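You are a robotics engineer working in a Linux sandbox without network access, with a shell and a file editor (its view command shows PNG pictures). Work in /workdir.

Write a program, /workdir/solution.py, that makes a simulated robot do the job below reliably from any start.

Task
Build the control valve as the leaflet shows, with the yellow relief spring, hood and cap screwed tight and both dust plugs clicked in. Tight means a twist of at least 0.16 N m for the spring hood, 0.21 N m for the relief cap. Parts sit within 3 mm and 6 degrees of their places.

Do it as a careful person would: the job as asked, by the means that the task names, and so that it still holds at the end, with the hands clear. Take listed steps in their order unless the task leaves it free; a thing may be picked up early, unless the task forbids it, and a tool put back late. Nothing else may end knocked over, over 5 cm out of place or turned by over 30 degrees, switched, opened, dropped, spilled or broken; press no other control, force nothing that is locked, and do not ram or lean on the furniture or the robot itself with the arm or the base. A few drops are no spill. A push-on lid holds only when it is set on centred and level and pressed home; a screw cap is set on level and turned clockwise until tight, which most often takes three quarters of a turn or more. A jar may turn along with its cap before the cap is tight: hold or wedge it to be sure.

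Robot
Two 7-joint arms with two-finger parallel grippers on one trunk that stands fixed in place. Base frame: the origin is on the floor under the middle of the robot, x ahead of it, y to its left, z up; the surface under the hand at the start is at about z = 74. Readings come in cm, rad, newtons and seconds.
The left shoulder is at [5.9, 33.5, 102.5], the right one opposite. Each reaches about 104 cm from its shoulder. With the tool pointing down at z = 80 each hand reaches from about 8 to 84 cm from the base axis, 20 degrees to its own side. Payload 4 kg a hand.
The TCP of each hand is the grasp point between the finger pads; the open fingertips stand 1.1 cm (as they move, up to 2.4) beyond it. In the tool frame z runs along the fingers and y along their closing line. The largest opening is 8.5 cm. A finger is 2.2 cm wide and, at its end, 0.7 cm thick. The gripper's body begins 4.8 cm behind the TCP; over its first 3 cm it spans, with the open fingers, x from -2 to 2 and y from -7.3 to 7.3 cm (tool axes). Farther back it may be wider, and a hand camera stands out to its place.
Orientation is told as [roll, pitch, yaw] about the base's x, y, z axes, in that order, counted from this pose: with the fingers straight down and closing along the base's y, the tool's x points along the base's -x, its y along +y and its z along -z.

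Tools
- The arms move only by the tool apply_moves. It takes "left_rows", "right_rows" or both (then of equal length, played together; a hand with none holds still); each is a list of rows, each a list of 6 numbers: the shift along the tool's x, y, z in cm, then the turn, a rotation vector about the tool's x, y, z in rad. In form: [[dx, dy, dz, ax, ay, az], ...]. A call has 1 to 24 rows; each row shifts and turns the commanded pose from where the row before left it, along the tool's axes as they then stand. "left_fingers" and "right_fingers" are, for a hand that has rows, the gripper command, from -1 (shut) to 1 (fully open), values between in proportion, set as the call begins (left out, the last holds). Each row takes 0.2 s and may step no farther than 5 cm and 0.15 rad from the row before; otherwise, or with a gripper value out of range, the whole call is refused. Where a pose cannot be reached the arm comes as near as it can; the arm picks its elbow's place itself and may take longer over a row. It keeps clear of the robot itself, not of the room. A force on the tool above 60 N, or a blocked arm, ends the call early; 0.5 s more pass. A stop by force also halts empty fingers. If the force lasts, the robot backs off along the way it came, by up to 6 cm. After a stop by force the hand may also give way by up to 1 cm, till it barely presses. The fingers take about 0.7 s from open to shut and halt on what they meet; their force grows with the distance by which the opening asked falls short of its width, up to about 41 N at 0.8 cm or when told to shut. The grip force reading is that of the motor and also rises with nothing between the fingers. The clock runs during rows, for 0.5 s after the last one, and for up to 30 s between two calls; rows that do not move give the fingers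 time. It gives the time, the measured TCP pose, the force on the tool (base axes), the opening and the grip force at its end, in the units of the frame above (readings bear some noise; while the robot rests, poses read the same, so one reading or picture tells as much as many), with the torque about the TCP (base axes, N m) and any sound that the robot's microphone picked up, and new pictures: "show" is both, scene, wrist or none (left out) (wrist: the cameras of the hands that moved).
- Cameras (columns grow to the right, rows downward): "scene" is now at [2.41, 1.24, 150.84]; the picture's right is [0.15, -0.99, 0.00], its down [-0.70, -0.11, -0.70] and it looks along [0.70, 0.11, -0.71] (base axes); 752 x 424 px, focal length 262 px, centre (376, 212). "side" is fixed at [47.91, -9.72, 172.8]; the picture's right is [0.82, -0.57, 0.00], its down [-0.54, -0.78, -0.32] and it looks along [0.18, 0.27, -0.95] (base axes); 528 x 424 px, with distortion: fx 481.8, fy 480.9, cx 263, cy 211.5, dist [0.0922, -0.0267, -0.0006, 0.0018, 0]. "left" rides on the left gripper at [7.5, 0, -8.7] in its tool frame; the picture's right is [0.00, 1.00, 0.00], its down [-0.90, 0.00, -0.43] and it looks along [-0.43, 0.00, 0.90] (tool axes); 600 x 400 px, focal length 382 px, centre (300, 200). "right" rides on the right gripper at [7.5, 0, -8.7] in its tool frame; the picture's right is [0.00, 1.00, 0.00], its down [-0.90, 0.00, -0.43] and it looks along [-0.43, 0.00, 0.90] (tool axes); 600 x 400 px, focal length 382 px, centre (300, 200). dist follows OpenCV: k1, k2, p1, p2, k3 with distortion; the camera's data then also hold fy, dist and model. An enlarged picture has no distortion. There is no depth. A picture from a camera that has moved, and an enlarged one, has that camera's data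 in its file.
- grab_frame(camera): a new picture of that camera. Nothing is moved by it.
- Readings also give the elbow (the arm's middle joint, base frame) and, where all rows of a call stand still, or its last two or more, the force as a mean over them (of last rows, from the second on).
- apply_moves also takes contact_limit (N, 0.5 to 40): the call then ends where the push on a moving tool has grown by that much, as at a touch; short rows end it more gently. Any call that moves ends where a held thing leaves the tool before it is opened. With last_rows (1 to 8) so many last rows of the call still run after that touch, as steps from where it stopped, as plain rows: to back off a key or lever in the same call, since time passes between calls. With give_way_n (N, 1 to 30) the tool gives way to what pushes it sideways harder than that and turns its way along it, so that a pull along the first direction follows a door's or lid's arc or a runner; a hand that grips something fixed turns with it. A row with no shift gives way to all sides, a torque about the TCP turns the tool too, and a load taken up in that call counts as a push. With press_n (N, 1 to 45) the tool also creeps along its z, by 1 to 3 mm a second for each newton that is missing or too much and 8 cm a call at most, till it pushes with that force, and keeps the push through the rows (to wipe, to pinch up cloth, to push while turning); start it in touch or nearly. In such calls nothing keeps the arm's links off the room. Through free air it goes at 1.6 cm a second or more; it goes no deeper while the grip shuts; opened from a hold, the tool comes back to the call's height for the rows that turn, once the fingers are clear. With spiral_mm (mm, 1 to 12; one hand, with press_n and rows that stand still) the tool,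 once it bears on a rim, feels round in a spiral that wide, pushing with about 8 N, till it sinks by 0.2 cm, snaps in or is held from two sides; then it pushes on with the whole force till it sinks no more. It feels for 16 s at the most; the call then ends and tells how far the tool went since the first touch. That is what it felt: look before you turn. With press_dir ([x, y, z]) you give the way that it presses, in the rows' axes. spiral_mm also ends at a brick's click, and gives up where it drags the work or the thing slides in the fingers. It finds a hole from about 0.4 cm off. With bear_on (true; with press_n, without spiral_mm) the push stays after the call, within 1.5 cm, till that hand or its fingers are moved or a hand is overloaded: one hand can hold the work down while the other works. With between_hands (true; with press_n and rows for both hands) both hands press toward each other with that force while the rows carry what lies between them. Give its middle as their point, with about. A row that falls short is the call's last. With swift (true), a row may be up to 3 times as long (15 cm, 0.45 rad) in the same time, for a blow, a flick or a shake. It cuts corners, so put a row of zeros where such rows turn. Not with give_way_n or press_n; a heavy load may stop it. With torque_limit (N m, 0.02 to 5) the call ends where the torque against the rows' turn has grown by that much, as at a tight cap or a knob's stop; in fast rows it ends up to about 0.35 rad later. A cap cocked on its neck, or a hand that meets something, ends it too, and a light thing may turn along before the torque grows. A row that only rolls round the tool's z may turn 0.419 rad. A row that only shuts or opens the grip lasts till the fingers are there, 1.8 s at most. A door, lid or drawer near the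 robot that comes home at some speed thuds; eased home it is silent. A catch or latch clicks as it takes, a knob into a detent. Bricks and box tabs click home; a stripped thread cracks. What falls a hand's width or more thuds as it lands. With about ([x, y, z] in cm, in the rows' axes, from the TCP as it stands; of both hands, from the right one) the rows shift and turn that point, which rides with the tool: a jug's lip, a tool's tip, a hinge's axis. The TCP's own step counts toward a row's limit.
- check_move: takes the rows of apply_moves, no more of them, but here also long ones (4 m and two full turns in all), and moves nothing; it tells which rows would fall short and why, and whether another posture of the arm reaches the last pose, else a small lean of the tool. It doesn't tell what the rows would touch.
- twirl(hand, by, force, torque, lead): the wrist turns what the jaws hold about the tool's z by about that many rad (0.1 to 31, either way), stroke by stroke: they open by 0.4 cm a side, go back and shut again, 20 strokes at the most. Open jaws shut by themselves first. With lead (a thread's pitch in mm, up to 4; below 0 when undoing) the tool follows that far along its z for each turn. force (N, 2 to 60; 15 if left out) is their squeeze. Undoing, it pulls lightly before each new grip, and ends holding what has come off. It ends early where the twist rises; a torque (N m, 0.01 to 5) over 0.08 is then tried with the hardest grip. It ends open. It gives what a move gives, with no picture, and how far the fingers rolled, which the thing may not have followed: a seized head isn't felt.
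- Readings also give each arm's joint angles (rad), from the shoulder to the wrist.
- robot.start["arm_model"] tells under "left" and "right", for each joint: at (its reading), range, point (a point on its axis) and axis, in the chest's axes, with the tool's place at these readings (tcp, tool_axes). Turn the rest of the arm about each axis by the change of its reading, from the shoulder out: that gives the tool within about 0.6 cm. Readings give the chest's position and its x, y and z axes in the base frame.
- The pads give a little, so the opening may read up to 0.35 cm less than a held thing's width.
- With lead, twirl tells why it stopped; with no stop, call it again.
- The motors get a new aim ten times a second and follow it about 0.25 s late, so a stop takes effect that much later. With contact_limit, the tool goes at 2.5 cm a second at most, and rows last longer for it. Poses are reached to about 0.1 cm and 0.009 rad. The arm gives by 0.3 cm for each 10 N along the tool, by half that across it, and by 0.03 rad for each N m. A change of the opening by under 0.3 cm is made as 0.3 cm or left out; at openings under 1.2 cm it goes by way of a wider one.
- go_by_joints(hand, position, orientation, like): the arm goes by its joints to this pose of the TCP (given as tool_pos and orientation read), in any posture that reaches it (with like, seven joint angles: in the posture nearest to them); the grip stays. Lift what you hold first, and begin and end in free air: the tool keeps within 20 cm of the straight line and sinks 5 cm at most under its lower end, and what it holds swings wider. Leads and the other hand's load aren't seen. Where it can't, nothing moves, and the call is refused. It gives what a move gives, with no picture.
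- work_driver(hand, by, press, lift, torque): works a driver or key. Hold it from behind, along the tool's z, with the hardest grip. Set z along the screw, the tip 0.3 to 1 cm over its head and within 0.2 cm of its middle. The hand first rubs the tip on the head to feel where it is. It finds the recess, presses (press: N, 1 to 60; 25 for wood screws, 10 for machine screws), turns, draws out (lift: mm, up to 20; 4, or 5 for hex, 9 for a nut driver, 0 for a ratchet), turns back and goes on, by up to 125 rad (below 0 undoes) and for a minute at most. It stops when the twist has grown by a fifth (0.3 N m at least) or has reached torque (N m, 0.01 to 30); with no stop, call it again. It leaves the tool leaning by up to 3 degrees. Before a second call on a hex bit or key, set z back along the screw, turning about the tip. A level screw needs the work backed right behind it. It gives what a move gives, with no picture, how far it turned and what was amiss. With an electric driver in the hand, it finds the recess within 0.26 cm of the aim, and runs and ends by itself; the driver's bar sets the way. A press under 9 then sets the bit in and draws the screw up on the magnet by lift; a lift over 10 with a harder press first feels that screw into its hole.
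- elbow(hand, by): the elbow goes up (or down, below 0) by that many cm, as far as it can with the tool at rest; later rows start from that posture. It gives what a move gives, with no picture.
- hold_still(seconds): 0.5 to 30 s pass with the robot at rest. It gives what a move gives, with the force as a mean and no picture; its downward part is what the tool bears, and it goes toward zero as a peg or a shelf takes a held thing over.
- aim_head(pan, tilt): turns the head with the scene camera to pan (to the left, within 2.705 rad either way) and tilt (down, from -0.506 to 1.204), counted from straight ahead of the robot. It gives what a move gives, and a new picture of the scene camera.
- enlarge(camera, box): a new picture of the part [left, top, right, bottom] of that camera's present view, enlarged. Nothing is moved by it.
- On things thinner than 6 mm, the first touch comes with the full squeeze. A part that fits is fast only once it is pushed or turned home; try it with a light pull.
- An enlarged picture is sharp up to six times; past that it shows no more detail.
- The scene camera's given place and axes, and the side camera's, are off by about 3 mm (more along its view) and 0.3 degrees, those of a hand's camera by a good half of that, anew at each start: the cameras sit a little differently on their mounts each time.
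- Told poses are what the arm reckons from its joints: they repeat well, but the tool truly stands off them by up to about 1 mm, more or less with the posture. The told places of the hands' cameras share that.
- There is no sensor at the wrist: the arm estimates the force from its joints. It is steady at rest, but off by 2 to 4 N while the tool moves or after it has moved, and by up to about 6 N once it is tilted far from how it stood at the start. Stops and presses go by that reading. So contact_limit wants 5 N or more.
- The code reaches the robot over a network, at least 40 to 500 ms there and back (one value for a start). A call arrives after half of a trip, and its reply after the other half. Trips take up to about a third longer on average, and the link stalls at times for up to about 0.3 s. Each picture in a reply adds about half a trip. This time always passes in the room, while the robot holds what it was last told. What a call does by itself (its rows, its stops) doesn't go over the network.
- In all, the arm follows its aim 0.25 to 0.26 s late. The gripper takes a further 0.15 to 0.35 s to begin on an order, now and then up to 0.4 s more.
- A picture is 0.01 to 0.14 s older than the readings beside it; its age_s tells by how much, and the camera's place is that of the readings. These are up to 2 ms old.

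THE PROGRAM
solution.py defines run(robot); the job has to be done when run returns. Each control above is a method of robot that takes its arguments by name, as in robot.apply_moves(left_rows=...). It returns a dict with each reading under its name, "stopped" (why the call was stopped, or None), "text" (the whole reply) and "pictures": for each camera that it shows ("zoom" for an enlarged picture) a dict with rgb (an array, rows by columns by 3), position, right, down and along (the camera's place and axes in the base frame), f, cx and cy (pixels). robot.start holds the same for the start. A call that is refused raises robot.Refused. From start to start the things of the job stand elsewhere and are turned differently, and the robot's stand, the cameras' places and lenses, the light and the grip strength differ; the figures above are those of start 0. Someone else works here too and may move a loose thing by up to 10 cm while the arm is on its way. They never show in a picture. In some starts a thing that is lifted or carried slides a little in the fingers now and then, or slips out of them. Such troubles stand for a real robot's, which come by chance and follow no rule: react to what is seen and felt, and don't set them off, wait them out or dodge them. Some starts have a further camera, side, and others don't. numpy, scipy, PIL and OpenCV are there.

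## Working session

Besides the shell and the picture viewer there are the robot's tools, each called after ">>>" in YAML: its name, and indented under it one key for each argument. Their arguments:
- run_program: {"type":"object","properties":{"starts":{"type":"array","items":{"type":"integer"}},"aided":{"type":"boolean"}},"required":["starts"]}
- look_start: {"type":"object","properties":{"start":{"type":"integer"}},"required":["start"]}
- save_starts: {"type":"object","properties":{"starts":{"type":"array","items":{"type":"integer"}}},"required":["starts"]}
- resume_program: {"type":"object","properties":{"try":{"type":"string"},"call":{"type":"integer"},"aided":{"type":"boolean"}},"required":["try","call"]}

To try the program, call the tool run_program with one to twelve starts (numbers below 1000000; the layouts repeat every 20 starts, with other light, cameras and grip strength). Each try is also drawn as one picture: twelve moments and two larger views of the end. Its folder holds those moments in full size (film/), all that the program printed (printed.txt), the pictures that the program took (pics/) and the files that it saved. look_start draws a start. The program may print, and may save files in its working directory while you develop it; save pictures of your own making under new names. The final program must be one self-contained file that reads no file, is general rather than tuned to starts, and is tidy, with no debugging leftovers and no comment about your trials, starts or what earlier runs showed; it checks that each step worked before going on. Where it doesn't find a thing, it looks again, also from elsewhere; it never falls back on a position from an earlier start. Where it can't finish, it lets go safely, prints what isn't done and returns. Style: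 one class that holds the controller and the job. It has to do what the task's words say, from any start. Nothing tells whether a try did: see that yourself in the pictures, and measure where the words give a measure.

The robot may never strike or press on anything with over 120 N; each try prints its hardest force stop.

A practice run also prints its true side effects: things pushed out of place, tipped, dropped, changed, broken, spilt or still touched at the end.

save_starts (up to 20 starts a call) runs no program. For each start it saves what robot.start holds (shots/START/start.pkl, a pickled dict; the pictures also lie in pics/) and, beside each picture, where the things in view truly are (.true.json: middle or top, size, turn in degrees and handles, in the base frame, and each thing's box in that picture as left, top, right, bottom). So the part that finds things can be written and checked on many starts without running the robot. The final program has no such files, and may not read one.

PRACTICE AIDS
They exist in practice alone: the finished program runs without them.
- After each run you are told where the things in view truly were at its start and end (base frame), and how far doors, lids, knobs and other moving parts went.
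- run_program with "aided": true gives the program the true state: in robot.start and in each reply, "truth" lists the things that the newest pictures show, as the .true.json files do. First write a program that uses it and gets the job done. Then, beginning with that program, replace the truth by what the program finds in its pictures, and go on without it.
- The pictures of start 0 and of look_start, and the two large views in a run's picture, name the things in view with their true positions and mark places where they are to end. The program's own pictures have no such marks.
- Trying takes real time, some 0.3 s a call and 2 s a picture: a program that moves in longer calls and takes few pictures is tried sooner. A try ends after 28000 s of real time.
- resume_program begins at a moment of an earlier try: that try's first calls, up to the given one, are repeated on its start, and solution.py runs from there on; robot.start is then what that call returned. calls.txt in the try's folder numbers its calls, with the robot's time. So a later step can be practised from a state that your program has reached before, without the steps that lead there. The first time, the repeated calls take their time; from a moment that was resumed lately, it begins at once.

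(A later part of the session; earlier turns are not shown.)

>>> run_program:
  starts: [120,121,122,123,124,125,126,127,128,129]

```text
start 120: the program ran to its end; ended at 1305 s after 609 calls; force stops 0; side effects: none; picture: runs/048_start120/film.png
truly, at the start (base frame, cm): valve spool middle [74.4, 31.1, 80.0], turned -66.0 degrees; spring collar middle [68.0, 28.3, 76.8], turned -66.0 degrees; centring spring middle [72.2, 36.2, 77.6], turned -66.0 degrees; spring collar middle [65.8, 33.4, 76.8], turned -66.0 degrees; relief poppet middle [84.9, 16.8, 76.1], turned -176.0 degrees; yellow relief spring middle [73.6, -23.6, 77.9], turned -112.0 degrees; copper washer middle [71.1, -10.8, 77.3], turned -112.0 degrees; spring hood middle [69.2, 41.0, 79.3], turned -66.0 degrees; relief cap middle [69.1, -15.9, 78.2], turned -112.0 degrees; red dust plug middle [63.6, 38.5, 77.3], turned -66.0 degrees; blue dust plug middle [67.1, -21.0, 77.3], turned -112.0 degrees; spool parts board middle [68.7, 34.7, 75.8], turned -66.0 degrees
truly, at the end (base frame, cm): valve spool middle [71.0, 13.2, 81.1], turned -80.0 degrees; spring collar middle [71.0, 13.2, 86.0], turned -74.0 degrees; centring spring middle [71.0, 13.3, 84.4], turned -157.0 degrees; spring collar middle [71.0, 13.2, 82.8], turned -82.0 degrees; relief poppet middle [71.0, 6.8, 82.3], turned -141.0 degrees; yellow relief spring middle [71.0, 6.8, 83.1], turned -109.0 degrees; copper washer middle [71.0, 6.8, 81.5], turned -124.0 degrees; spring hood middle [71.0, 13.2, 84.3], turned -90.0 degrees; relief cap middle [71.0, 6.8, 83.5], turned -102.0 degrees; red dust plug middle [71.0, 17.8, 81.5], turned -156.0 degrees; blue dust plug middle [71.0, 2.2, 81.4],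 turned -51.0 degrees; spool parts board middle [68.7, 34.7, 75.8], turned -66.0 degrees; relief parts board middle [72.1, -17.1, 75.9], turned -112.0 degrees; green relief spring middle [75.6, -18.5, 77.9], turned -112.0 degrees
The valve is built.

start 121: the program ran to its end; ended at 1387 s after 646 calls; force stops 0; side effects: none; picture: runs/048_start121/film.png
truly, at the start (base frame, cm): valve spool middle [74.5, 27.3, 80.0], turned -79.0 degrees; spring collar middle [67.6, 26.0, 76.8], turned -79.0 degrees; centring spring middle [73.5, 32.7, 77.6], turned -79.0 degrees; spring collar middle [66.6, 31.4, 76.8], turned -79.0 degrees; relief poppet middle [84.9, 3.9, 76.1], turned 92.0 degrees; yellow relief spring middle [75.8, -25.9, 77.9], turned -98.0 degrees; copper washer middle [70.4, -14.1, 77.3], turned -98.0 degrees; spring hood middle [71.7, 38.1, 79.3], turned -79.0 degrees; relief cap middle [69.6, -19.5, 78.2], turned -98.0 degrees; red dust plug middle [65.6, 36.9, 77.3], turned -79.0 degrees; blue dust plug middle [68.8, -24.9, 77.3], turned -98.0 degrees; relief parts board middle [72.8, -20.0, 75.9], turned -98.0 degrees; green relief spring middle [76.5, -20.5, 77.9], turned -98.0 degrees; spool parts board middle [69.8, 32.0, 75.8], turned -79.0 degrees
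truly, at the end (base frame, cm): valve spool middle [71.0, 8.2, 81.1], turned -98.0 degrees; spring collar middle [71.0, 8.2, 86.0], turned -136.0 degrees; centring spring middle [70.9, 8.2, 84.4], turned 176.0 degrees; spring collar middle [71.0, 8.2, 82.8], turned -147.0 degrees; relief poppet middle [71.0, 1.8, 82.3], turned 84.0 degrees; yellow relief spring middle [71.0, 1.8, 83.1], turned -103.0 degrees; copper washer middle [71.0, 1.8, 81.5], turned -121.0 degrees; spring hood middle [71.0, 8.2, 84.3], turned -110.0 degrees; relief cap middle [71.0, 1.8, 83.5], turned -98.0 degrees; red dust plug middle [71.0, 12.8, 81.5], turned -170.0 degrees; blue dust plug middle [71.0, -2.8, 81.4], turned -23.0 degrees; spool parts board middle [69.8, 32.0, 75.8], turned -79.0 degrees; relief parts board middle [72.8, -20.0, 75.9], turned -98.0 degrees; green relief spring middle [76.5, -20.5, 77.9], turned -98.0 degrees
The valve is built.

start 122: the program ran to its end; ended at 1217 s after 591 calls; force stops 0; side effects: none; picture: runs/048_start122/film.png
truly, at the start (base frame, cm): valve spool middle [70.7, 25.1, 80.0], turned -55.0 degrees; spring collar middle [65.0, 21.1, 76.8], turned -55.0 degrees; centring spring middle [67.5, 29.6, 77.6], turned -55.0 degrees; spring collar middle [61.8, 25.6, 76.8], turned -55.0 degrees; relief poppet middle [77.8, 5.7, 76.1], turned 153.0 degrees; yellow relief spring middle [74.2, -32.4, 77.9], turned -77.0 degrees; copper washer middle [64.9, -23.2, 77.3], turned -77.0 degrees; spring hood middle [63.6, 33.7, 79.3], turned -55.0 degrees; relief cap middle [66.1, -28.6, 78.2], turned -77.0 degrees; red dust plug middle [58.5, 30.2, 77.3], turned -55.0 degrees; blue dust plug middle [67.4, -33.9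, 77.3], turned -77.0 degrees; relief parts board middle [69.3, -27.9, 75.9], turned -77.0 degrees; green relief spring middle [73.0, -27.0, 77.9], turned -77.0 degrees
truly, at the end (base frame, cm): valve spool middle [71.0, 3.2, 81.1], turned -75.0 degrees; spring collar middle [71.0, 3.2, 86.0], turned -72.0 degrees; centring spring middle [71.0, 3.1, 84.4], turned -40.0 degrees; spring collar middle [71.0, 3.2, 82.8], turned -85.0 degrees; relief poppet middle [71.0, -3.2, 82.3], turned 120.0 degrees; yellow relief spring middle [71.0, -3.2, 83.1], turned -16.0 degrees; copper washer middle [71.0, -3.2, 81.5], turned 15.0 degrees; spring hood middle [71.0, 3.2, 84.3], turned -74.0 degrees; relief cap middle [71.0, -3.2, 83.5], turned 24.0 degrees; red dust plug middle [71.0, 7.8, 81.4], turned -137.0 degrees; blue dust plug middle [71.0, -7.8, 81.4], turned 4.0 degrees; spool parts board middle [64.4, 27.4, 75.8], turned -55.0 degrees; relief parts board middle [69.3, -27.9, 75.9], turned -77.0 degrees; green relief spring middle [73.0, -27.0, 77.9], turned -77.0 degrees
The valve is built.

start 123: the program ran to its end; ended at 1756 s after 846 calls; force stops 0; side effects: none; picture: runs/048_start123/film.png
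truly, at the start (base frame, cm): valve spool middle [71.9, 21.8, 80.0], turned -57.0 degrees; spring collar middle [66.0, 18.0, 76.8], turned -57.0 degrees; centring spring middle [68.9, 26.4, 77.6], turned -57.0 degrees; spring collar middle [63.0, 22.6, 76.8], turned -57.0 degrees; relief poppet middle [70.2, -9.7, 76.1], turned -106.0 degrees; yellow relief spring middle [74.3, -36.0, 77.9], turned -112.0 degrees; copper washer middle [71.9, -23.1, 77.3], turned -112.0 degrees; spring hood middle [65.1, 30.6, 79.3], turned -57.0 degrees; relief cap middle [69.9, -28.2, 78.2], turned -112.0 degrees; red dust plug middle [59.9, 27.2, 77.3], turned -57.0 degrees; blue dust plug middle [67.8, -33.3, 77.3], turned -112.0 degrees; relief parts board middle [72.8, -29.5, 75.9], turned -112.0 degrees; green relief spring middle [76.3, -30.9, 77.9], turned -112.0 degrees; spool parts board middle [65.7, 24.3, 75.8], turned -57.0 degrees
truly, at the end (base frame, cm): valve spool middle [76.0, 3.2, 81.1], turned -76.0 degrees; spring collar middle [76.0, 3.2, 82.8], turned -72.0 degrees; centring spring middle [76.0, 3.3, 84.4], turned -167.0 degrees; spring collar middle [76.0, 3.1, 86.0], turned -93.0 degrees; relief poppet middle [76.0, -3.2, 82.3], turned -101.0 degrees; yellow relief spring middle [76.0, -3.3, 83.1], turned -84.0 degrees; copper washer middle [76.0, -3.2, 81.5], turned -124.0 degrees; spring hood middle [76.0, 3.2, 84.3], turned -49.0 degrees; relief cap middle [76.0, -3.2, 83.5], turned -104.0 degrees; red dust plug middle [76.0, 7.8, 81.4], turned -132.0 degrees; blue dust plug middle [76.0, -7.8, 81.4], turned -37.0 degrees; spool parts board middle [65.7, 24.3, 75.8], turned -57.0 degrees; relief parts board middle [72.8, -29.5, 75.9], turned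 -112.0 degrees; green relief spring middle [76.4, -30.9, 77.9], turned -112.0 degrees
The valve is built.

start 124: the program ran to its end; ended at 1223 s after 631 calls; force stops 0; side effects: none; picture: runs/048_start124/film.png
truly, at the start (base frame, cm): valve spool middle [72.2, 26.4, 80.0], turned -61.0 degrees; spring collar middle [66.1, 22.9, 76.8], turned -61.0 degrees; centring spring middle [69.5, 31.2, 77.6], turned -61.0 degrees; spring collar middle [63.4, 27.7, 76.8], turned -61.0 degrees; relief poppet middle [53.9, -8.2, 76.1], turned 141.0 degrees; yellow relief spring middle [61.7, -25.0, 77.9], turned -103.0 degrees; copper washer middle [57.4, -12.7, 77.3], turned -103.0 degrees; spring hood middle [66.1, 35.6, 79.3], turned -61.0 degrees; relief cap middle [56.1, -18.1, 78.2], turned -103.0 degrees; red dust plug middle [60.7, 32.6, 77.3], turned -61.0 degrees; blue dust plug middle [54.8, -23.4, 77.3], turned -103.0 degrees; green relief spring middle [62.9, -19.7, 77.9], turned -103.0 degrees; relief parts board middle [59.2, -18.8, 75.9], turned -103.0 degrees; spool parts board middle [66.2, 29.3, 75.8], turned -61.0 degrees
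truly, at the end (base frame, cm): valve spool middle [71.0, 8.2, 81.1], turned -78.0 degrees; spring collar middle [71.0, 8.2, 86.0], turned -68.0 degrees; centring spring middle [71.0, 8.2, 84.4], turned -166.0 degrees; spring collar middle [71.0, 8.2, 82.8], turned -83.0 degrees; yellow relief spring middle [71.0, 1.8, 83.1], turned -35.0 degrees; copper washer middle [71.0, 1.8, 81.5], turned -115.0 degrees; spring hood middle [71.0, 8.2, 84.3], turned -83.0 degrees; relief cap middle [71.0, 1.8, 83.5], turned -96.0 degrees; red dust plug middle [71.0, 12.8, 81.4], turned -143.0 degrees; blue dust plug middle [71.0, -2.8, 81.4], turned -42.0 degrees; green relief spring middle [62.9, -19.7, 77.9], turned -103.0 degrees; relief parts board middle [59.2, -18.8, 75.9], turned -103.0 degrees; spool parts board middle [66.2, 29.3, 75.8], turned -61.0 degrees
The valve is built.

start 125: the program ran to its end; ended at 1655 s after 790 calls; force stops 0; side effects: none; picture: runs/048_start125/film.png
truly, at the start (base frame, cm): valve spool middle [70.0, 29.0, 80.0], turned -86.0 degrees; spring collar middle [63.0, 28.5, 76.8], turned -86.0 degrees; centring spring middle [69.6, 34.5, 77.6], turned -86.0 degrees; spring collar middle [62.6, 34.0, 76.8], turned -86.0 degrees; relief poppet middle [60.2, 7.1, 76.1], turned -142.0 degrees; yellow relief spring middle [72.8, -28.3, 77.9], turned -71.0 degrees; copper washer middle [62.7, -20.2, 77.3], turned -71.0 degrees; spring hood middle [68.5, 40.0, 79.3], turned -86.0 degrees; relief cap middle [64.4, -25.4, 78.2], turned -71.0 degrees; red dust plug middle [62.3, 39.6, 77.3], turned -86.0 degrees; blue dust plug middle [66.2, -30.6, 77.3], turned -71.0 degrees; spool parts board middle [65.8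, 34.2, 75.8], turned -86.0 degrees; relief parts board middle [67.5, -24.3, 75.9], turned -71.0 degrees; green relief spring middle [71.1, -23.1, 77.9], turned -71.0 degrees
truly, at the end (base frame, cm): valve spool middle [71.0, 8.2, 81.1], turned -101.0 degrees; spring collar middle [71.0, 8.2, 82.8], turned -116.0 degrees; centring spring middle [71.1, 8.1, 84.4], turned -71.0 degrees; spring collar middle [71.0, 8.2, 86.0], turned -153.0 degrees; relief poppet middle [71.0, 1.8, 82.3], turned -142.0 degrees; yellow relief spring middle [71.0, 1.7, 83.1], turned -25.0 degrees; copper washer middle [71.0, 1.8, 81.5], turned 4.0 degrees; spring hood middle [71.0, 8.2, 84.3], turned -108.0 degrees; relief cap middle [71.0, 1.8, 83.5], turned 25.0 degrees; red dust plug middle [71.0, 12.8, 81.4], turned 35.0 degrees; blue dust plug middle [71.0, -2.8, 81.4], turned 3.0 degrees; spool parts board middle [65.8, 34.2, 75.8], turned -86.0 degrees; relief parts board middle [67.4, -24.3, 75.9], turned -71.0 degrees; green relief spring middle [71.0, -23.1, 77.9], turned -71.0 degrees
The valve is built.

start 126: the program ran to its end; ended at 1271 s after 631 calls; force stops 0; side effects: none; picture: runs/048_start126/film.png
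truly, at the start (base frame, cm): valve spool middle [70.2, 25.6, 80.0], turned -70.0 degrees; spring collar middle [63.6, 23.2, 76.8], turned -70.0 degrees; centring spring middle [68.3, 30.8, 77.6], turned -70.0 degrees; spring collar middle [61.7, 28.4, 76.8], turned -70.0 degrees; relief poppet middle [62.6, -18.0, 76.1], turned 21.0 degrees; yellow relief spring middle [77.8, -30.1, 77.9], turned -90.0 degrees; copper washer middle [70.8, -19.1, 77.3], turned -90.0 degrees; spring hood middle [65.6, 35.7, 79.3], turned -70.0 degrees; relief cap middle [70.8, -24.6, 78.2], turned -90.0 degrees; red dust plug middle [59.8, 33.6, 77.3], turned -70.0 degrees; blue dust plug middle [70.8, -30.1, 77.3], turned -90.0 degrees; relief parts board middle [74.0, -24.6, 75.9], turned -90.0 degrees; green relief spring middle [77.8, -24.6, 77.9], turned -90.0 degrees; spool parts board middle [64.7, 29.5, 75.8], turned -70.0 degrees
truly, at the end (base frame, cm): valve spool middle [71.0, 8.2, 81.1], turned -82.0 degrees; spring collar middle [71.0, 8.2, 82.8], turned -85.0 degrees; centring spring middle [71.1, 8.2, 84.4], turned -159.0 degrees; spring collar middle [71.0, 8.2, 86.0], turned -87.0 degrees; relief poppet middle [71.0, 1.8, 82.3], turned 44.0 degrees; yellow relief spring middle [71.0, 1.8, 83.1], turned -92.0 degrees; copper washer middle [71.0, 1.8, 81.5], turned -113.0 degrees; spring hood middle [71.0, 8.2, 84.3], turned -65.0 degrees; relief cap middle [71.0, 1.8, 83.5], turned -96.0 degrees; red dust plug middle [71.0, 12.8, 81.4], turned -152.0 degrees; blue dust plug middle [71.0, -2.8, 81.4], turned -15.0 degrees; spool parts board middle [64.7, 29.5, 75.8], turned -70.0 degrees; relief parts board middle [74.0, -24.6, 75.9], turned -90.0 degrees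; green relief spring middle [77.8, -24.6, 77.9], turned -90.0 degrees
The valve is built.

start 127: the program ran to its end; ended at 1352 s after 691 calls; force stops 0; side effects: none; picture: runs/048_start127/film.png
truly, at the start (base frame, cm): valve spool middle [59.9, 17.0, 80.0], turned -110.0 degrees; spring collar middle [53.3, 19.4, 76.8], turned -110.0 degrees; centring spring middle [61.8, 22.2, 77.6], turned -110.0 degrees; spring collar middle [55.2, 24.6, 76.8], turned -110.0 degrees; relief poppet middle [58.9, -25.5, 76.1], turned 115.0 degrees; yellow relief spring middle [80.7, -24.6, 77.9], turned -89.0 degrees; copper washer middle [73.6, -13.7, 77.3], turned -89.0 degrees; spring hood middle [62.9, 27.7, 79.3], turned -110.0 degrees; relief cap middle [73.7, -19.2, 78.2], turned -89.0 degrees; red dust plug middle [57.1, 29.8, 77.3], turned -110.0 degrees; blue dust plug middle [73.7, -24.7, 77.3], turned -89.0 degrees; relief parts board middle [76.9, -19.2, 75.9], turned -89.0 degrees; spool parts board middle [58.2, 23.5, 75.8], turned -110.0 degrees; green relief spring middle [80.7, -19.1, 77.9], turned -89.0 degrees
truly, at the end (base frame, cm): valve spool middle [71.0, 8.2, 81.1], turned -119.0 degrees; spring collar middle [71.0, 8.2, 82.8], turned -88.0 degrees; centring spring middle [71.0, 8.2, 84.4], turned -148.0 degrees; spring collar middle [71.0, 8.2, 86.0], turned -147.0 degrees; relief poppet middle [71.0, 1.8, 82.3], turned 142.0 degrees; yellow relief spring middle [71.0, 1.7, 83.1], turned -35.0 degrees; copper washer middle [71.0, 1.8, 81.5], turned -125.0 degrees; spring hood middle [71.0, 8.2, 84.3], turned -128.0 degrees; relief cap middle [71.0, 1.8, 83.5], turned -104.0 degrees; red dust plug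 middle [71.0, 12.8, 81.4], turned 168.0 degrees; blue dust plug middle [71.0, -2.8, 81.4], turned 40.0 degrees; spool parts board middle [58.2, 23.5, 75.8], turned -110.0 degrees; relief parts board middle [76.9, -19.2, 75.9], turned -89.0 degrees; green relief spring middle [80.7, -19.1, 77.9], turned -89.0 degrees
The valve is built.

start 128: the program ran to its end; ended at 1175 s after 573 calls; force stops 0; side effects: none; picture: runs/048_start128/film.png
truly, at the start (base frame, cm): valve spool middle [75.7, 30.8, 80.0], turned -73.0 degrees; spring collar middle [69.0, 28.8, 76.8], turned -73.0 degrees; centring spring middle [74.1, 36.0, 77.6], turned -73.0 degrees; spring collar middle [67.4, 34.1, 76.8], turned -73.0 degrees; relief poppet middle [67.4, -6.2, 77.1], turned 81.0 degrees; yellow relief spring middle [65.6, -28.3, 77.9], turned -91.0 degrees; copper washer middle [58.7, -17.2, 77.3], turned -91.0 degrees; spring hood middle [71.8, 41.2, 79.3], turned -73.0 degrees; relief cap middle [58.6, -22.7, 78.2], turned -91.0 degrees; red dust plug middle [65.8, 39.4, 77.3], turned -73.0 degrees; blue dust plug middle [58.6, -28.2, 77.3], turned -91.0 degrees; green relief spring middle [65.6, -22.8, 77.9], turned -91.0 degrees; relief parts board middle [61.8, -22.7, 75.9], turned -91.0 degrees; spool parts board middle [70.5, 35.0, 75.8], turned -73.0 degrees
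truly, at the end (base frame, cm): valve spool middle [71.0, 8.2, 81.1], turned -96.0 degrees; spring collar middle [71.0, 8.2, 82.8], turned -81.0 degrees; centring spring middle [71.0, 8.2, 84.4], turned -171.0 degrees; spring collar middle [71.0, 8.2, 86.0], turned -103.0 degrees; relief poppet middle [71.0, 1.8, 82.3], turned 52.0 degrees; yellow relief spring middle [71.0, 1.8, 83.1], turned -68.0 degrees; copper washer middle [71.0, 1.8, 81.5], turned -120.0 degrees; spring hood middle [71.0, 8.2, 84.3], turned -103.0 degrees; relief cap middle [71.0, 1.8, 83.5], turned -121.0 degrees; red dust plug middle [71.0, 12.8, 81.5], turned -171.0 degrees; blue dust plug middle [71.0, -2.8, 81.4], turned -15.0 degrees; green relief spring middle [65.6, -22.8, 77.9], turned -91.0 degrees; relief parts board middle [61.8, -22.7, 75.9], turned -91.0 degrees; spool parts board middle [70.5, 35.0, 75.8], turned -73.0 degrees
The valve is built.

start 129: the program ran to its end; ended at 1466 s after 772 calls; force stops 0; side effects: none; picture: runs/048_start129/film.png
truly, at the start (base frame, cm): valve spool middle [72.4, 29.0, 80.0], turned -77.0 degrees; spring collar middle [65.6, 27.4, 76.8], turned -77.0 degrees; centring spring middle [71.1, 34.3, 77.6], turned -77.0 degrees; spring collar middle [64.3, 32.7, 76.8], turned -77.0 degrees; relief poppet middle [73.5, -6.3, 77.1], turned -26.0 degrees; yellow relief spring middle [78.2, -27.4, 77.9], turned -96.0 degrees; copper washer middle [72.5, -15.7, 77.3], turned -96.0 degrees; spring hood middle [69.1, 39.6, 79.3], turned -77.0 degrees; relief cap middle [71.9, -21.1, 78.2], turned -96.0 degrees; red dust plug middle [63.0, 38.2, 77.3], turned -77.0 degrees; blue dust plug middle [71.3, -26.6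, 77.3], turned -96.0 degrees; spool parts board middle [67.4, 33.4, 75.8], turned -77.0 degrees
truly, at the end (base frame, cm): valve spool middle [71.0, 8.2, 81.1], turned -93.0 degrees; spring collar middle [71.0, 8.2, 82.8], turned -95.0 degrees; centring spring middle [70.9, 8.2, 84.4], turned -174.0 degrees; spring collar middle [71.0, 8.2, 86.0], turned -96.0 degrees; yellow relief spring middle [71.0, 1.8, 83.1], turned -34.0 degrees; copper washer middle [71.0, 1.8, 81.5], turned -114.0 degrees; spring hood middle [71.0, 8.2, 84.3], turned -77.0 degrees; relief cap middle [71.0, 1.8, 83.5], turned -95.0 degrees; red dust plug middle [71.0, 12.8, 81.4], turned -166.0 degrees; blue dust plug middle [71.0, -2.8, 81.4], turned -21.0 degrees; spool parts board middle [67.4, 33.5, 75.8], turned -77.0 degrees; relief parts board middle [75.1, -21.5, 75.9], turned -96.0 degrees; green relief spring middle [78.8, -21.9, 77.9], turned -96.0 degrees
The valve is built.
```

```bash
cd /workdir; cmp solution.py tmp/final_048.py && echo same; for s in 120 121 122 123 124 125 126 127 128 129; do echo "$s:"; ls runs/048_start$s/pics/*.png | sed 's/.*\///;s/.png//;s/_zoom/z/;s/_left/l/;s/_right/r/' | tail -n +32 | tr '\n' ' '; echo; done
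```

```text
same
120:
074r 078z 080z 083z 087z 089z 092z 096z 098z 101z 104z 106z 108z 111z 113z 115z 118z 120z 122z 125z 127z 129z 133z 136z 139z 142z 144z 146z 150z 151l 155z 163l 166z 173z 175z 176l 181z 188l 197z 199z 200l 205z 212l 220z 222z 223l 227z 236l 246z 248z 249l 253z 261l 264z 386z 388z 390z 392z 394z 395l 400z 407l 415z 419z 420r 425z 432r 439z 442z 443r 447z 455r 462z 464z 465r 469z 476r 480z 598z 602z 603l 607z 615l 618z 631z 635z 636r 640z 648r 651z 664z 
121:
076r 079z 081z 083z 087z 089z 092z 095z 097z 099z 103z 104l 108z 117l 120z 128z 130z 131l 136z 145l 153z 155z 156l 161z 170l 179z 181z 182l 186z 189z 191z 193z 196l 198l 201l 203l 205l 207l 209l 211l 213l 216l 218l 220l 224r 226r 229r 231r 233r 235r 237r 239r 241r 244r 246r 248r 252z 254z 256z 259z 262z 265z 269z 273z 282l 289z 291z 292l 296z 305l 308z 430z 432z 433l 439z 446r 453z 455z 456r 461z 468r 475z 477z 478r 482z 490r 498z 500z 501r 505z 512r 515z 637z 640z 641l 645z 653l 656z 670z 673z 674r 678z 686r 689z 703z 
122:
073r 076z 078z 080z 084z 086z 089z 093z 096z 100z 102z 103l 108z 122z 123l 128z 136l 139z 147z 150z 151l 155z 163l 171z 173z 174l 179z 186l 196z 199z 200l 204z 212l 220z 222z 225z 227z 229z 230l 234z 242l 245z 369z 371z 373z 375z 376l 381z 389r 399z 401z 402r 406z 414r 421z 423z 424r 428z 435r 443z 445z 446r 450z 458r 461z 579z 582z 583l 587z 594l 597z 612z 615z 616r 620z 627r 630z 645z 
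123:
073r 076z 078z 080z 084z 086z 089z 092z 094z 096z 099z 101z 103z 106z 108z 110z 114z 116z 118z 122z 124z 126z 129z 131z 133z 136z 137l 141z 149l 152z 163z 165z 167z 169z 170l 175z 182l 194z 196z 198z 200z 202z 204z 205l 210z 225z 227z 230z 231l 233z 237z 246l 254z 256z 257l 262z 270l 278z 280z 281l 285z 293l 302z 304z 305l 310z 318l 321z 448z 450z 451l 456z 467z 470z 473z 477z 480z 483z 486r 488r 490r 492r 494r 496r 498r 500r 502r 504r 506r 508r 513l 515l 517l 519l 521l 523l 525l 527l 529l 531l 533l 535l 537z 539z 541z 544z 546z 548z 550z 552z 554z 556z 558z 560z 562z 564z 566z 569z 571z 573z 575z 577z 579z 583z 599z 601z 603z 604l 609z 625z 627z 629z 630r 634z 641r 650z 654z 655r 659z 666r 674z 677z 678r 682z 689r 697z 699z 701z 703z 705z 706r 710z 717r 720z 839z 843z 844l 848z 855l 858z 872z 876z 877r 881z 888r 891z 904z 
124:
073r 076z 078z 080z 084z 086z 089z 092z 094z 096z 099z 100l 104z 112l 116z 124z 126z 127l 132z 140l 148z 150z 151l 155z 165l 172z 175z 176l 180z 188l 196z 198z 199l 204z 211l 215z 345z 347z 348l 352z 360l 368z 372z 373r 377z 385r 393z 396z 397r 401z 408r 424z 426z 428z 430z 432z 434z 435r 439z 452z 454z 456z 457r 459z 463z 471r 479z 481z 482r 486z 493r 496z 616z 620z 621l 625z 632l 635z 649z 653z 654r 658z 665r 668z 681z 684z 686z 
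125:
075r 079z 081z 083z 087z 089z 092z 095z 097z 099z 103z 104l 107l 109l 112l 114l 116l 118l 121l 123l 125l 127l 130l 132l 136r 139r 141r 143r 145r 148r 150r 152r 154r 156r 159r 161r 165z 167z 169z 173z 177z 185l 188z 196z 198z 199l 204z 211l 219z 221z 222l 227z 234l 243z 245z 246l 250z 258l 265z 268z 270z 272z 274z 275l 279z 288l 291z 413z 415z 416l 421z 428r 436z 438z 439r 443z 450r 457z 460z 461r 465z 472r 479z 481z 482r 487z 495r 498z 620z 623z 624l 628z 637z 639z 642z 645z 648z 651z 654z 657z 660z 663l 665l 667l 669l 671l 673l 675l 677l 679l 681l 683l 685l 690r 692r 694r 696r 698r 700r 702r 704r 706r 708r 710r 712r 715z 718z 721z 723z 725z 727z 732z 747z 750z 753z 754r 758z 768z 776z 779z 782z 783r 788z 795l 798z 815z 818z 819r 823z 830r 833z 850z 
126:
073r 076z 078z 080z 084z 086z 089z 092z 094z 096z 099z 101z 103z 106z 108z 110z 114z 116z 118z 122z 124z 126z 130z 132z 134z 137z 139z 141z 145z 147z 149z 152z 154z 156z 158z 160z 163z 165z 167z 169z 173z 174l 178z 186l 189z 197z 199z 200l 204z 212l 219z 221z 222l 227z 234l 243z 245z 246l 250z 258l 265z 267z 269z 271z 273z 274l 279z 286l 289z 415z 419z 420r 424z 431r 438z 440z 441r 445z 453r 460z 462z 463r 467z 474r 482z 484z 485r 489z 496r 499z 616z 619z 620l 625z 632l 635z 649z 652z 653r 657z 665r 668z 683z 
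127:
073r 076z 078z 080z 084z 086z 089z 093z 095z 097z 100z 102z 104z 108z 110z 112z 115z 117z 119z 122z 124z 126z 129z 131z 133z 136z 137l 141z 150l 153z 160z 162z 163l 167z 175l 183z 185z 186l 192z 199r 207z 210z 211l 216z 223l 232z 234z 236z 238z 240z 241l 246z 253l 256z 383z 386z 387r 392z 399r 407z 410z 411r 416z 423r 430z 433z 434r 438z 446r 453z 455z 456r 460z 467r 470z 589z 593z 594l 598z 606l 609z 622z 626z 627r 631z 634z 638z 641z 644r 646r 648r 650r 652r 654r 656r 658r 660r 662r 664r 666r 670l 672l 674l 676l 678l 680l 682l 684l 686l 688l 690l 693l 697z 700z 703z 706z 709z 712z 716z 724r 727z 741z 743z 745z 
128:
073r 076z 078z 080z 084z 086z 089z 092z 094z 096z 100z 101l 106z 115l 118z 130z 132z 133l 138z 146l 154z 156z 157l 162z 171l 180z 182z 183l 187z 195l 204z 206z 207l 211z 220l 223z 348z 351z 352l 357z 365r 372z 374z 375r 379z 387r 394z 396z 397r 401z 408r 416z 418z 420z 422z 424z 425r 429z 436r 440z 559z 562z 563l 567z 576l 579z 593z 596z 597r 601z 608r 612z 627z 
129:
073r 076z 078z 080z 084z 086z 089z 092z 094z 096z 099z 100l 106z 122z 123l 128z 136l 139z 147z 150z 151l 155z 157z 160z 162z 165l 167l 170l 172l 174l 176l 178l 180l 183l 185l 187l 189l 196r 198r 200r 202r 204r 206r 209r 211r 213r 215r 217r 219r 223z 225z 227z 230z 232z 234z 237z 241z 253z 255z 258z 260z 262z 264z 267l 269l 271l 274l 276l 278l 280l 282l 284l 286l 288l 290l 295r 297r 299r 301r 303r 305r 307r 309r 311r 314r 316r 318r 321z 324z 326z 328z 330z 332z 335z 339z 348l 356z 358z 359l 364z 372l 381z 383z 384l 388z 396l 406z 408z 409l 413z 422l 425z 548z 550z 553z 555z 556l 561z 568r 576z 578z 579r 584z 591r 598z 600z 601r 605z 612r 620z 622z 623r 627z 634r 637z 754z 757z 758l 762z 769l 772z 787z 791z 792r 796z 803r 806z 823z 826z 829z 
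```

```bash
cd /workdir && cmp solution.py tmp/final_048.py && echo same && ls runs | grep 048 && ls runs/048_start124/pics | tr '\n' ' ' | head -c 4000; echo; cat runs/048_start124/printed.txt | tail -30
```

```text
same
048_start120
048_start121
048_start122
048_start123
048_start124
048_start125
048_start126
048_start127
048_start128
048_start129
000_left.json 000_left.png 000_right.json 000_right.png 000_scene.json 000_scene.png 000_side.json 000_side.png 004_left.json 004_left.png 008_right.json 008_right.png 010_left.json 010_left.png 013_left.json 013_left.png 016_left.json 016_left.png 019_left.json 019_left.png 021_left.json 021_left.png 023_left.json 023_left.png 026_left.json 026_left.png 028_left.json 028_left.png 030_left.json 030_left.png 033_left.json 033_left.png 035_left.json 035_left.png 037_left.json 037_left.png 040_left.json 040_left.png 042_left.json 042_left.png 047_right.json 047_right.png 049_right.json 049_right.png 052_right.json 052_right.png 054_right.json 054_right.png 056_right.json 056_right.png 059_right.json 059_right.png 061_right.json 061_right.png 063_right.json 063_right.png 066_right.json 066_right.png 068_right.json 068_right.png 070_right.json 070_right.png 073_right.json 073_right.png 076_zoom.json 076_zoom.png 078_zoom.json 078_zoom.png 080_zoom.json 080_zoom.png 084_zoom.json 084_zoom.png 086_zoom.json 086_zoom.png 089_zoom.json 089_zoom.png 092_zoom.json 092_zoom.png 094_zoom.json 094_zoom.png 096_zoom.json 096_zoom.png 099_zoom.json 099_zoom.png 100_left.json 100_left.png 104_zoom.json 104_zoom.png 112_left.json 112_left.png 116_zoom.json 116_zoom.png 124_zoom.json 124_zoom.png 126_zoom.json 126_zoom.png 127_left.json 127_left.png 132_zoom.json 132_zoom.png 140_left.json 140_left.png 148_zoom.json 148_zoom.png 150_zoom.json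 150_zoom.png 151_left.json 151_left.png 155_zoom.json 155_zoom.png 165_left.json 165_left.png 172_zoom.json 172_zoom.png 175_zoom.json 175_zoom.png 176_left.json 176_left.png 180_zoom.json 180_zoom.png 188_left.json 188_left.png 196_zoom.json 196_zoom.png 198_zoom.json 198_zoom.png 199_left.json 199_left.png 204_zoom.json 204_zoom.png 211_left.json 211_left.png 215_zoom.json 215_zoom.png 345_zoom.json 345_zoom.png 347_zoom.json 347_zoom.png 348_left.json 348_left.png 352_zoom.json 352_zoom.png 360_left.json 360_left.png 368_zoom.json 368_zoom.png 372_zoom.json 372_zoom.png 373_right.json 373_right.png 377_zoom.json 377_zoom.png 385_right.json 385_right.png 393_zoom.json 393_zoom.png 396_zoom.json 396_zoom.png 397_right.json 397_right.png 401_zoom.json 401_zoom.png 408_right.json 408_right.png 424_zoom.json 424_zoom.png 426_zoom.json 426_zoom.png 428_zoom.json 428_zoom.png 430_zoom.json 430_zoom.png 432_zoom.json 432_zoom.png 434_zoom.json 434_zoom.png 435_right.json 435_right.png 439_zoom.json 439_zoom.png 452_zoom.json 452_zoom.png 454_zoom.json 454_zoom.png 456_zoom.json 456_zoom.png 457_right.json 457_right.png 459_zoom.json 459_zoom.png 463_zoom.json 463_zoom.png 471_right.json 471_right.png 479_zoom.json 479_zoom.png 481_zoom.json 481_zoom.png 482_right.json 482_right.png 486_zoom.json 486_zoom.png 493_right.json 493_right.png 496_zoom.json 496_zoom.png 616_zoom.json 616_zoom.png 620_zoom.json 620_zoom.png 621_left.json 621_left.png 625_zoom.json 625_zoom.png 632_left.json 632_left.png 635_zoom.json 635_zoom.png 649_zoom.json 649_zoom.png 653_zoom.json 653_zoom.png 654_right.json 654_right.png 658_zoom.json 658_zoom.png 665_right.json 665_right.png 668_zoom.json 668_zoom.png 681_zoom.json 681_zoom.png 684_zoom.json 684_zoom.png 686_zoom.json 686_zoom.png 
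The valve is built.
```

```bash
cd /workdir && cat mont.py; ls runs/048_start129/pics | grep png | tr '\n' ' ' | head -c 4000; echo; cat runs/048_start129/printed.txt | tail -30
```

```text
import sys,cv2,numpy as np
def mont(files,out,cols=3,w=None):
    ims=[cv2.imread(f) if isinstance(f,str) else f for f in files]
    W=w or max(i.shape[1] for i in ims)
    ims=[cv2.resize(i,(W,int(i.shape[0]*W/i.shape[1])),interpolation=cv2.INTER_AREA) for i in ims]
    H=max(i.shape[0] for i in ims); rows=(len(ims)+cols-1)//cols
    M=np.zeros((rows*H,cols*W,3),'u1')
    for k,i in enumerate(ims):
        if isinstance(files[k],str): cv2.putText(i,files[k].split('/')[-1][:-4],(3,14),0,.45,(0,255,255),1)
        M[k//cols*H:k//cols*H+i.shape[0],k%cols*W:k%cols*W+W]=i
    cv2.imwrite(out,M)
if __name__=='__main__':
    mont(sys.argv[3:],'/workdir/tmp/m.png',int(sys.argv[1]),int(sys.argv[2]) or None)
000_left.png 000_right.png 000_scene.png 000_side.png 004_left.png 008_right.png 010_left.png 013_left.png 016_left.png 019_left.png 021_left.png 023_left.png 026_left.png 028_left.png 030_left.png 033_left.png 035_left.png 037_left.png 040_left.png 042_left.png 047_right.png 049_right.png 052_right.png 054_right.png 057_right.png 059_right.png 061_right.png 064_right.png 066_right.png 068_right.png 071_right.png 073_right.png 076_zoom.png 078_zoom.png 080_zoom.png 084_zoom.png 086_zoom.png 089_zoom.png 092_zoom.png 094_zoom.png 096_zoom.png 099_zoom.png 100_left.png 106_zoom.png 122_zoom.png 123_left.png 128_zoom.png 136_left.png 139_zoom.png 147_zoom.png 150_zoom.png 151_left.png 155_zoom.png 157_zoom.png 160_zoom.png 162_zoom.png 165_left.png 167_left.png 170_left.png 172_left.png 174_left.png 176_left.png 178_left.png 180_left.png 183_left.png 185_left.png 187_left.png 189_left.png 196_right.png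 198_right.png 200_right.png 202_right.png 204_right.png 206_right.png 209_right.png 211_right.png 213_right.png 215_right.png 217_right.png 219_right.png 223_zoom.png 225_zoom.png 227_zoom.png 230_zoom.png 232_zoom.png 234_zoom.png 237_zoom.png 241_zoom.png 253_zoom.png 255_zoom.png 258_zoom.png 260_zoom.png 262_zoom.png 264_zoom.png 267_left.png 269_left.png 271_left.png 274_left.png 276_left.png 278_left.png 280_left.png 282_left.png 284_left.png 286_left.png 288_left.png 290_left.png 295_right.png 297_right.png 299_right.png 301_right.png 303_right.png 305_right.png 307_right.png 309_right.png 311_right.png 314_right.png 316_right.png 318_right.png 321_zoom.png 324_zoom.png 326_zoom.png 328_zoom.png 330_zoom.png 332_zoom.png 335_zoom.png 339_zoom.png 348_left.png 356_zoom.png 358_zoom.png 359_left.png 364_zoom.png 372_left.png 381_zoom.png 383_zoom.png 384_left.png 388_zoom.png 396_left.png 406_zoom.png 408_zoom.png 409_left.png 413_zoom.png 422_left.png 425_zoom.png 548_zoom.png 550_zoom.png 553_zoom.png 555_zoom.png 556_left.png 561_zoom.png 568_right.png 576_zoom.png 578_zoom.png 579_right.png 584_zoom.png 591_right.png 598_zoom.png 600_zoom.png 601_right.png 605_zoom.png 612_right.png 620_zoom.png 622_zoom.png 623_right.png 627_zoom.png 634_right.png 637_zoom.png 754_zoom.png 757_zoom.png 758_left.png 762_zoom.png 769_left.png 772_zoom.png 787_zoom.png 791_zoom.png 792_right.png 796_zoom.png 803_right.png 806_zoom.png 823_zoom.png 826_zoom.png 829_zoom.png 
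The valve is built.
```

```bash
cd /workdir && P=runs/048_start124/pics Q=runs/048_start129/pics && python3 mont.py 4 400 $P/360_left.png $P/368_zoom.png $P/393_zoom.png $P/616_zoom.png $Q/568_right.png $Q/576_zoom.png $Q/598_zoom.png $Q/754_zoom.png && cp tmp/m.png tmp/m_a.png && python3 mont.py 4 400 $P/396_zoom.png $P/401_zoom.png $P/408_right.png $P/424_zoom.png $P/426_zoom.png $P/430_zoom.png $P/434_zoom.png $P/439_zoom.png $P/452_zoom.png $P/456_zoom.png $P/681_zoom.png $P/686_zoom.png && cp tmp/m.png tmp/m_b.png
```

```text
(no output)
```

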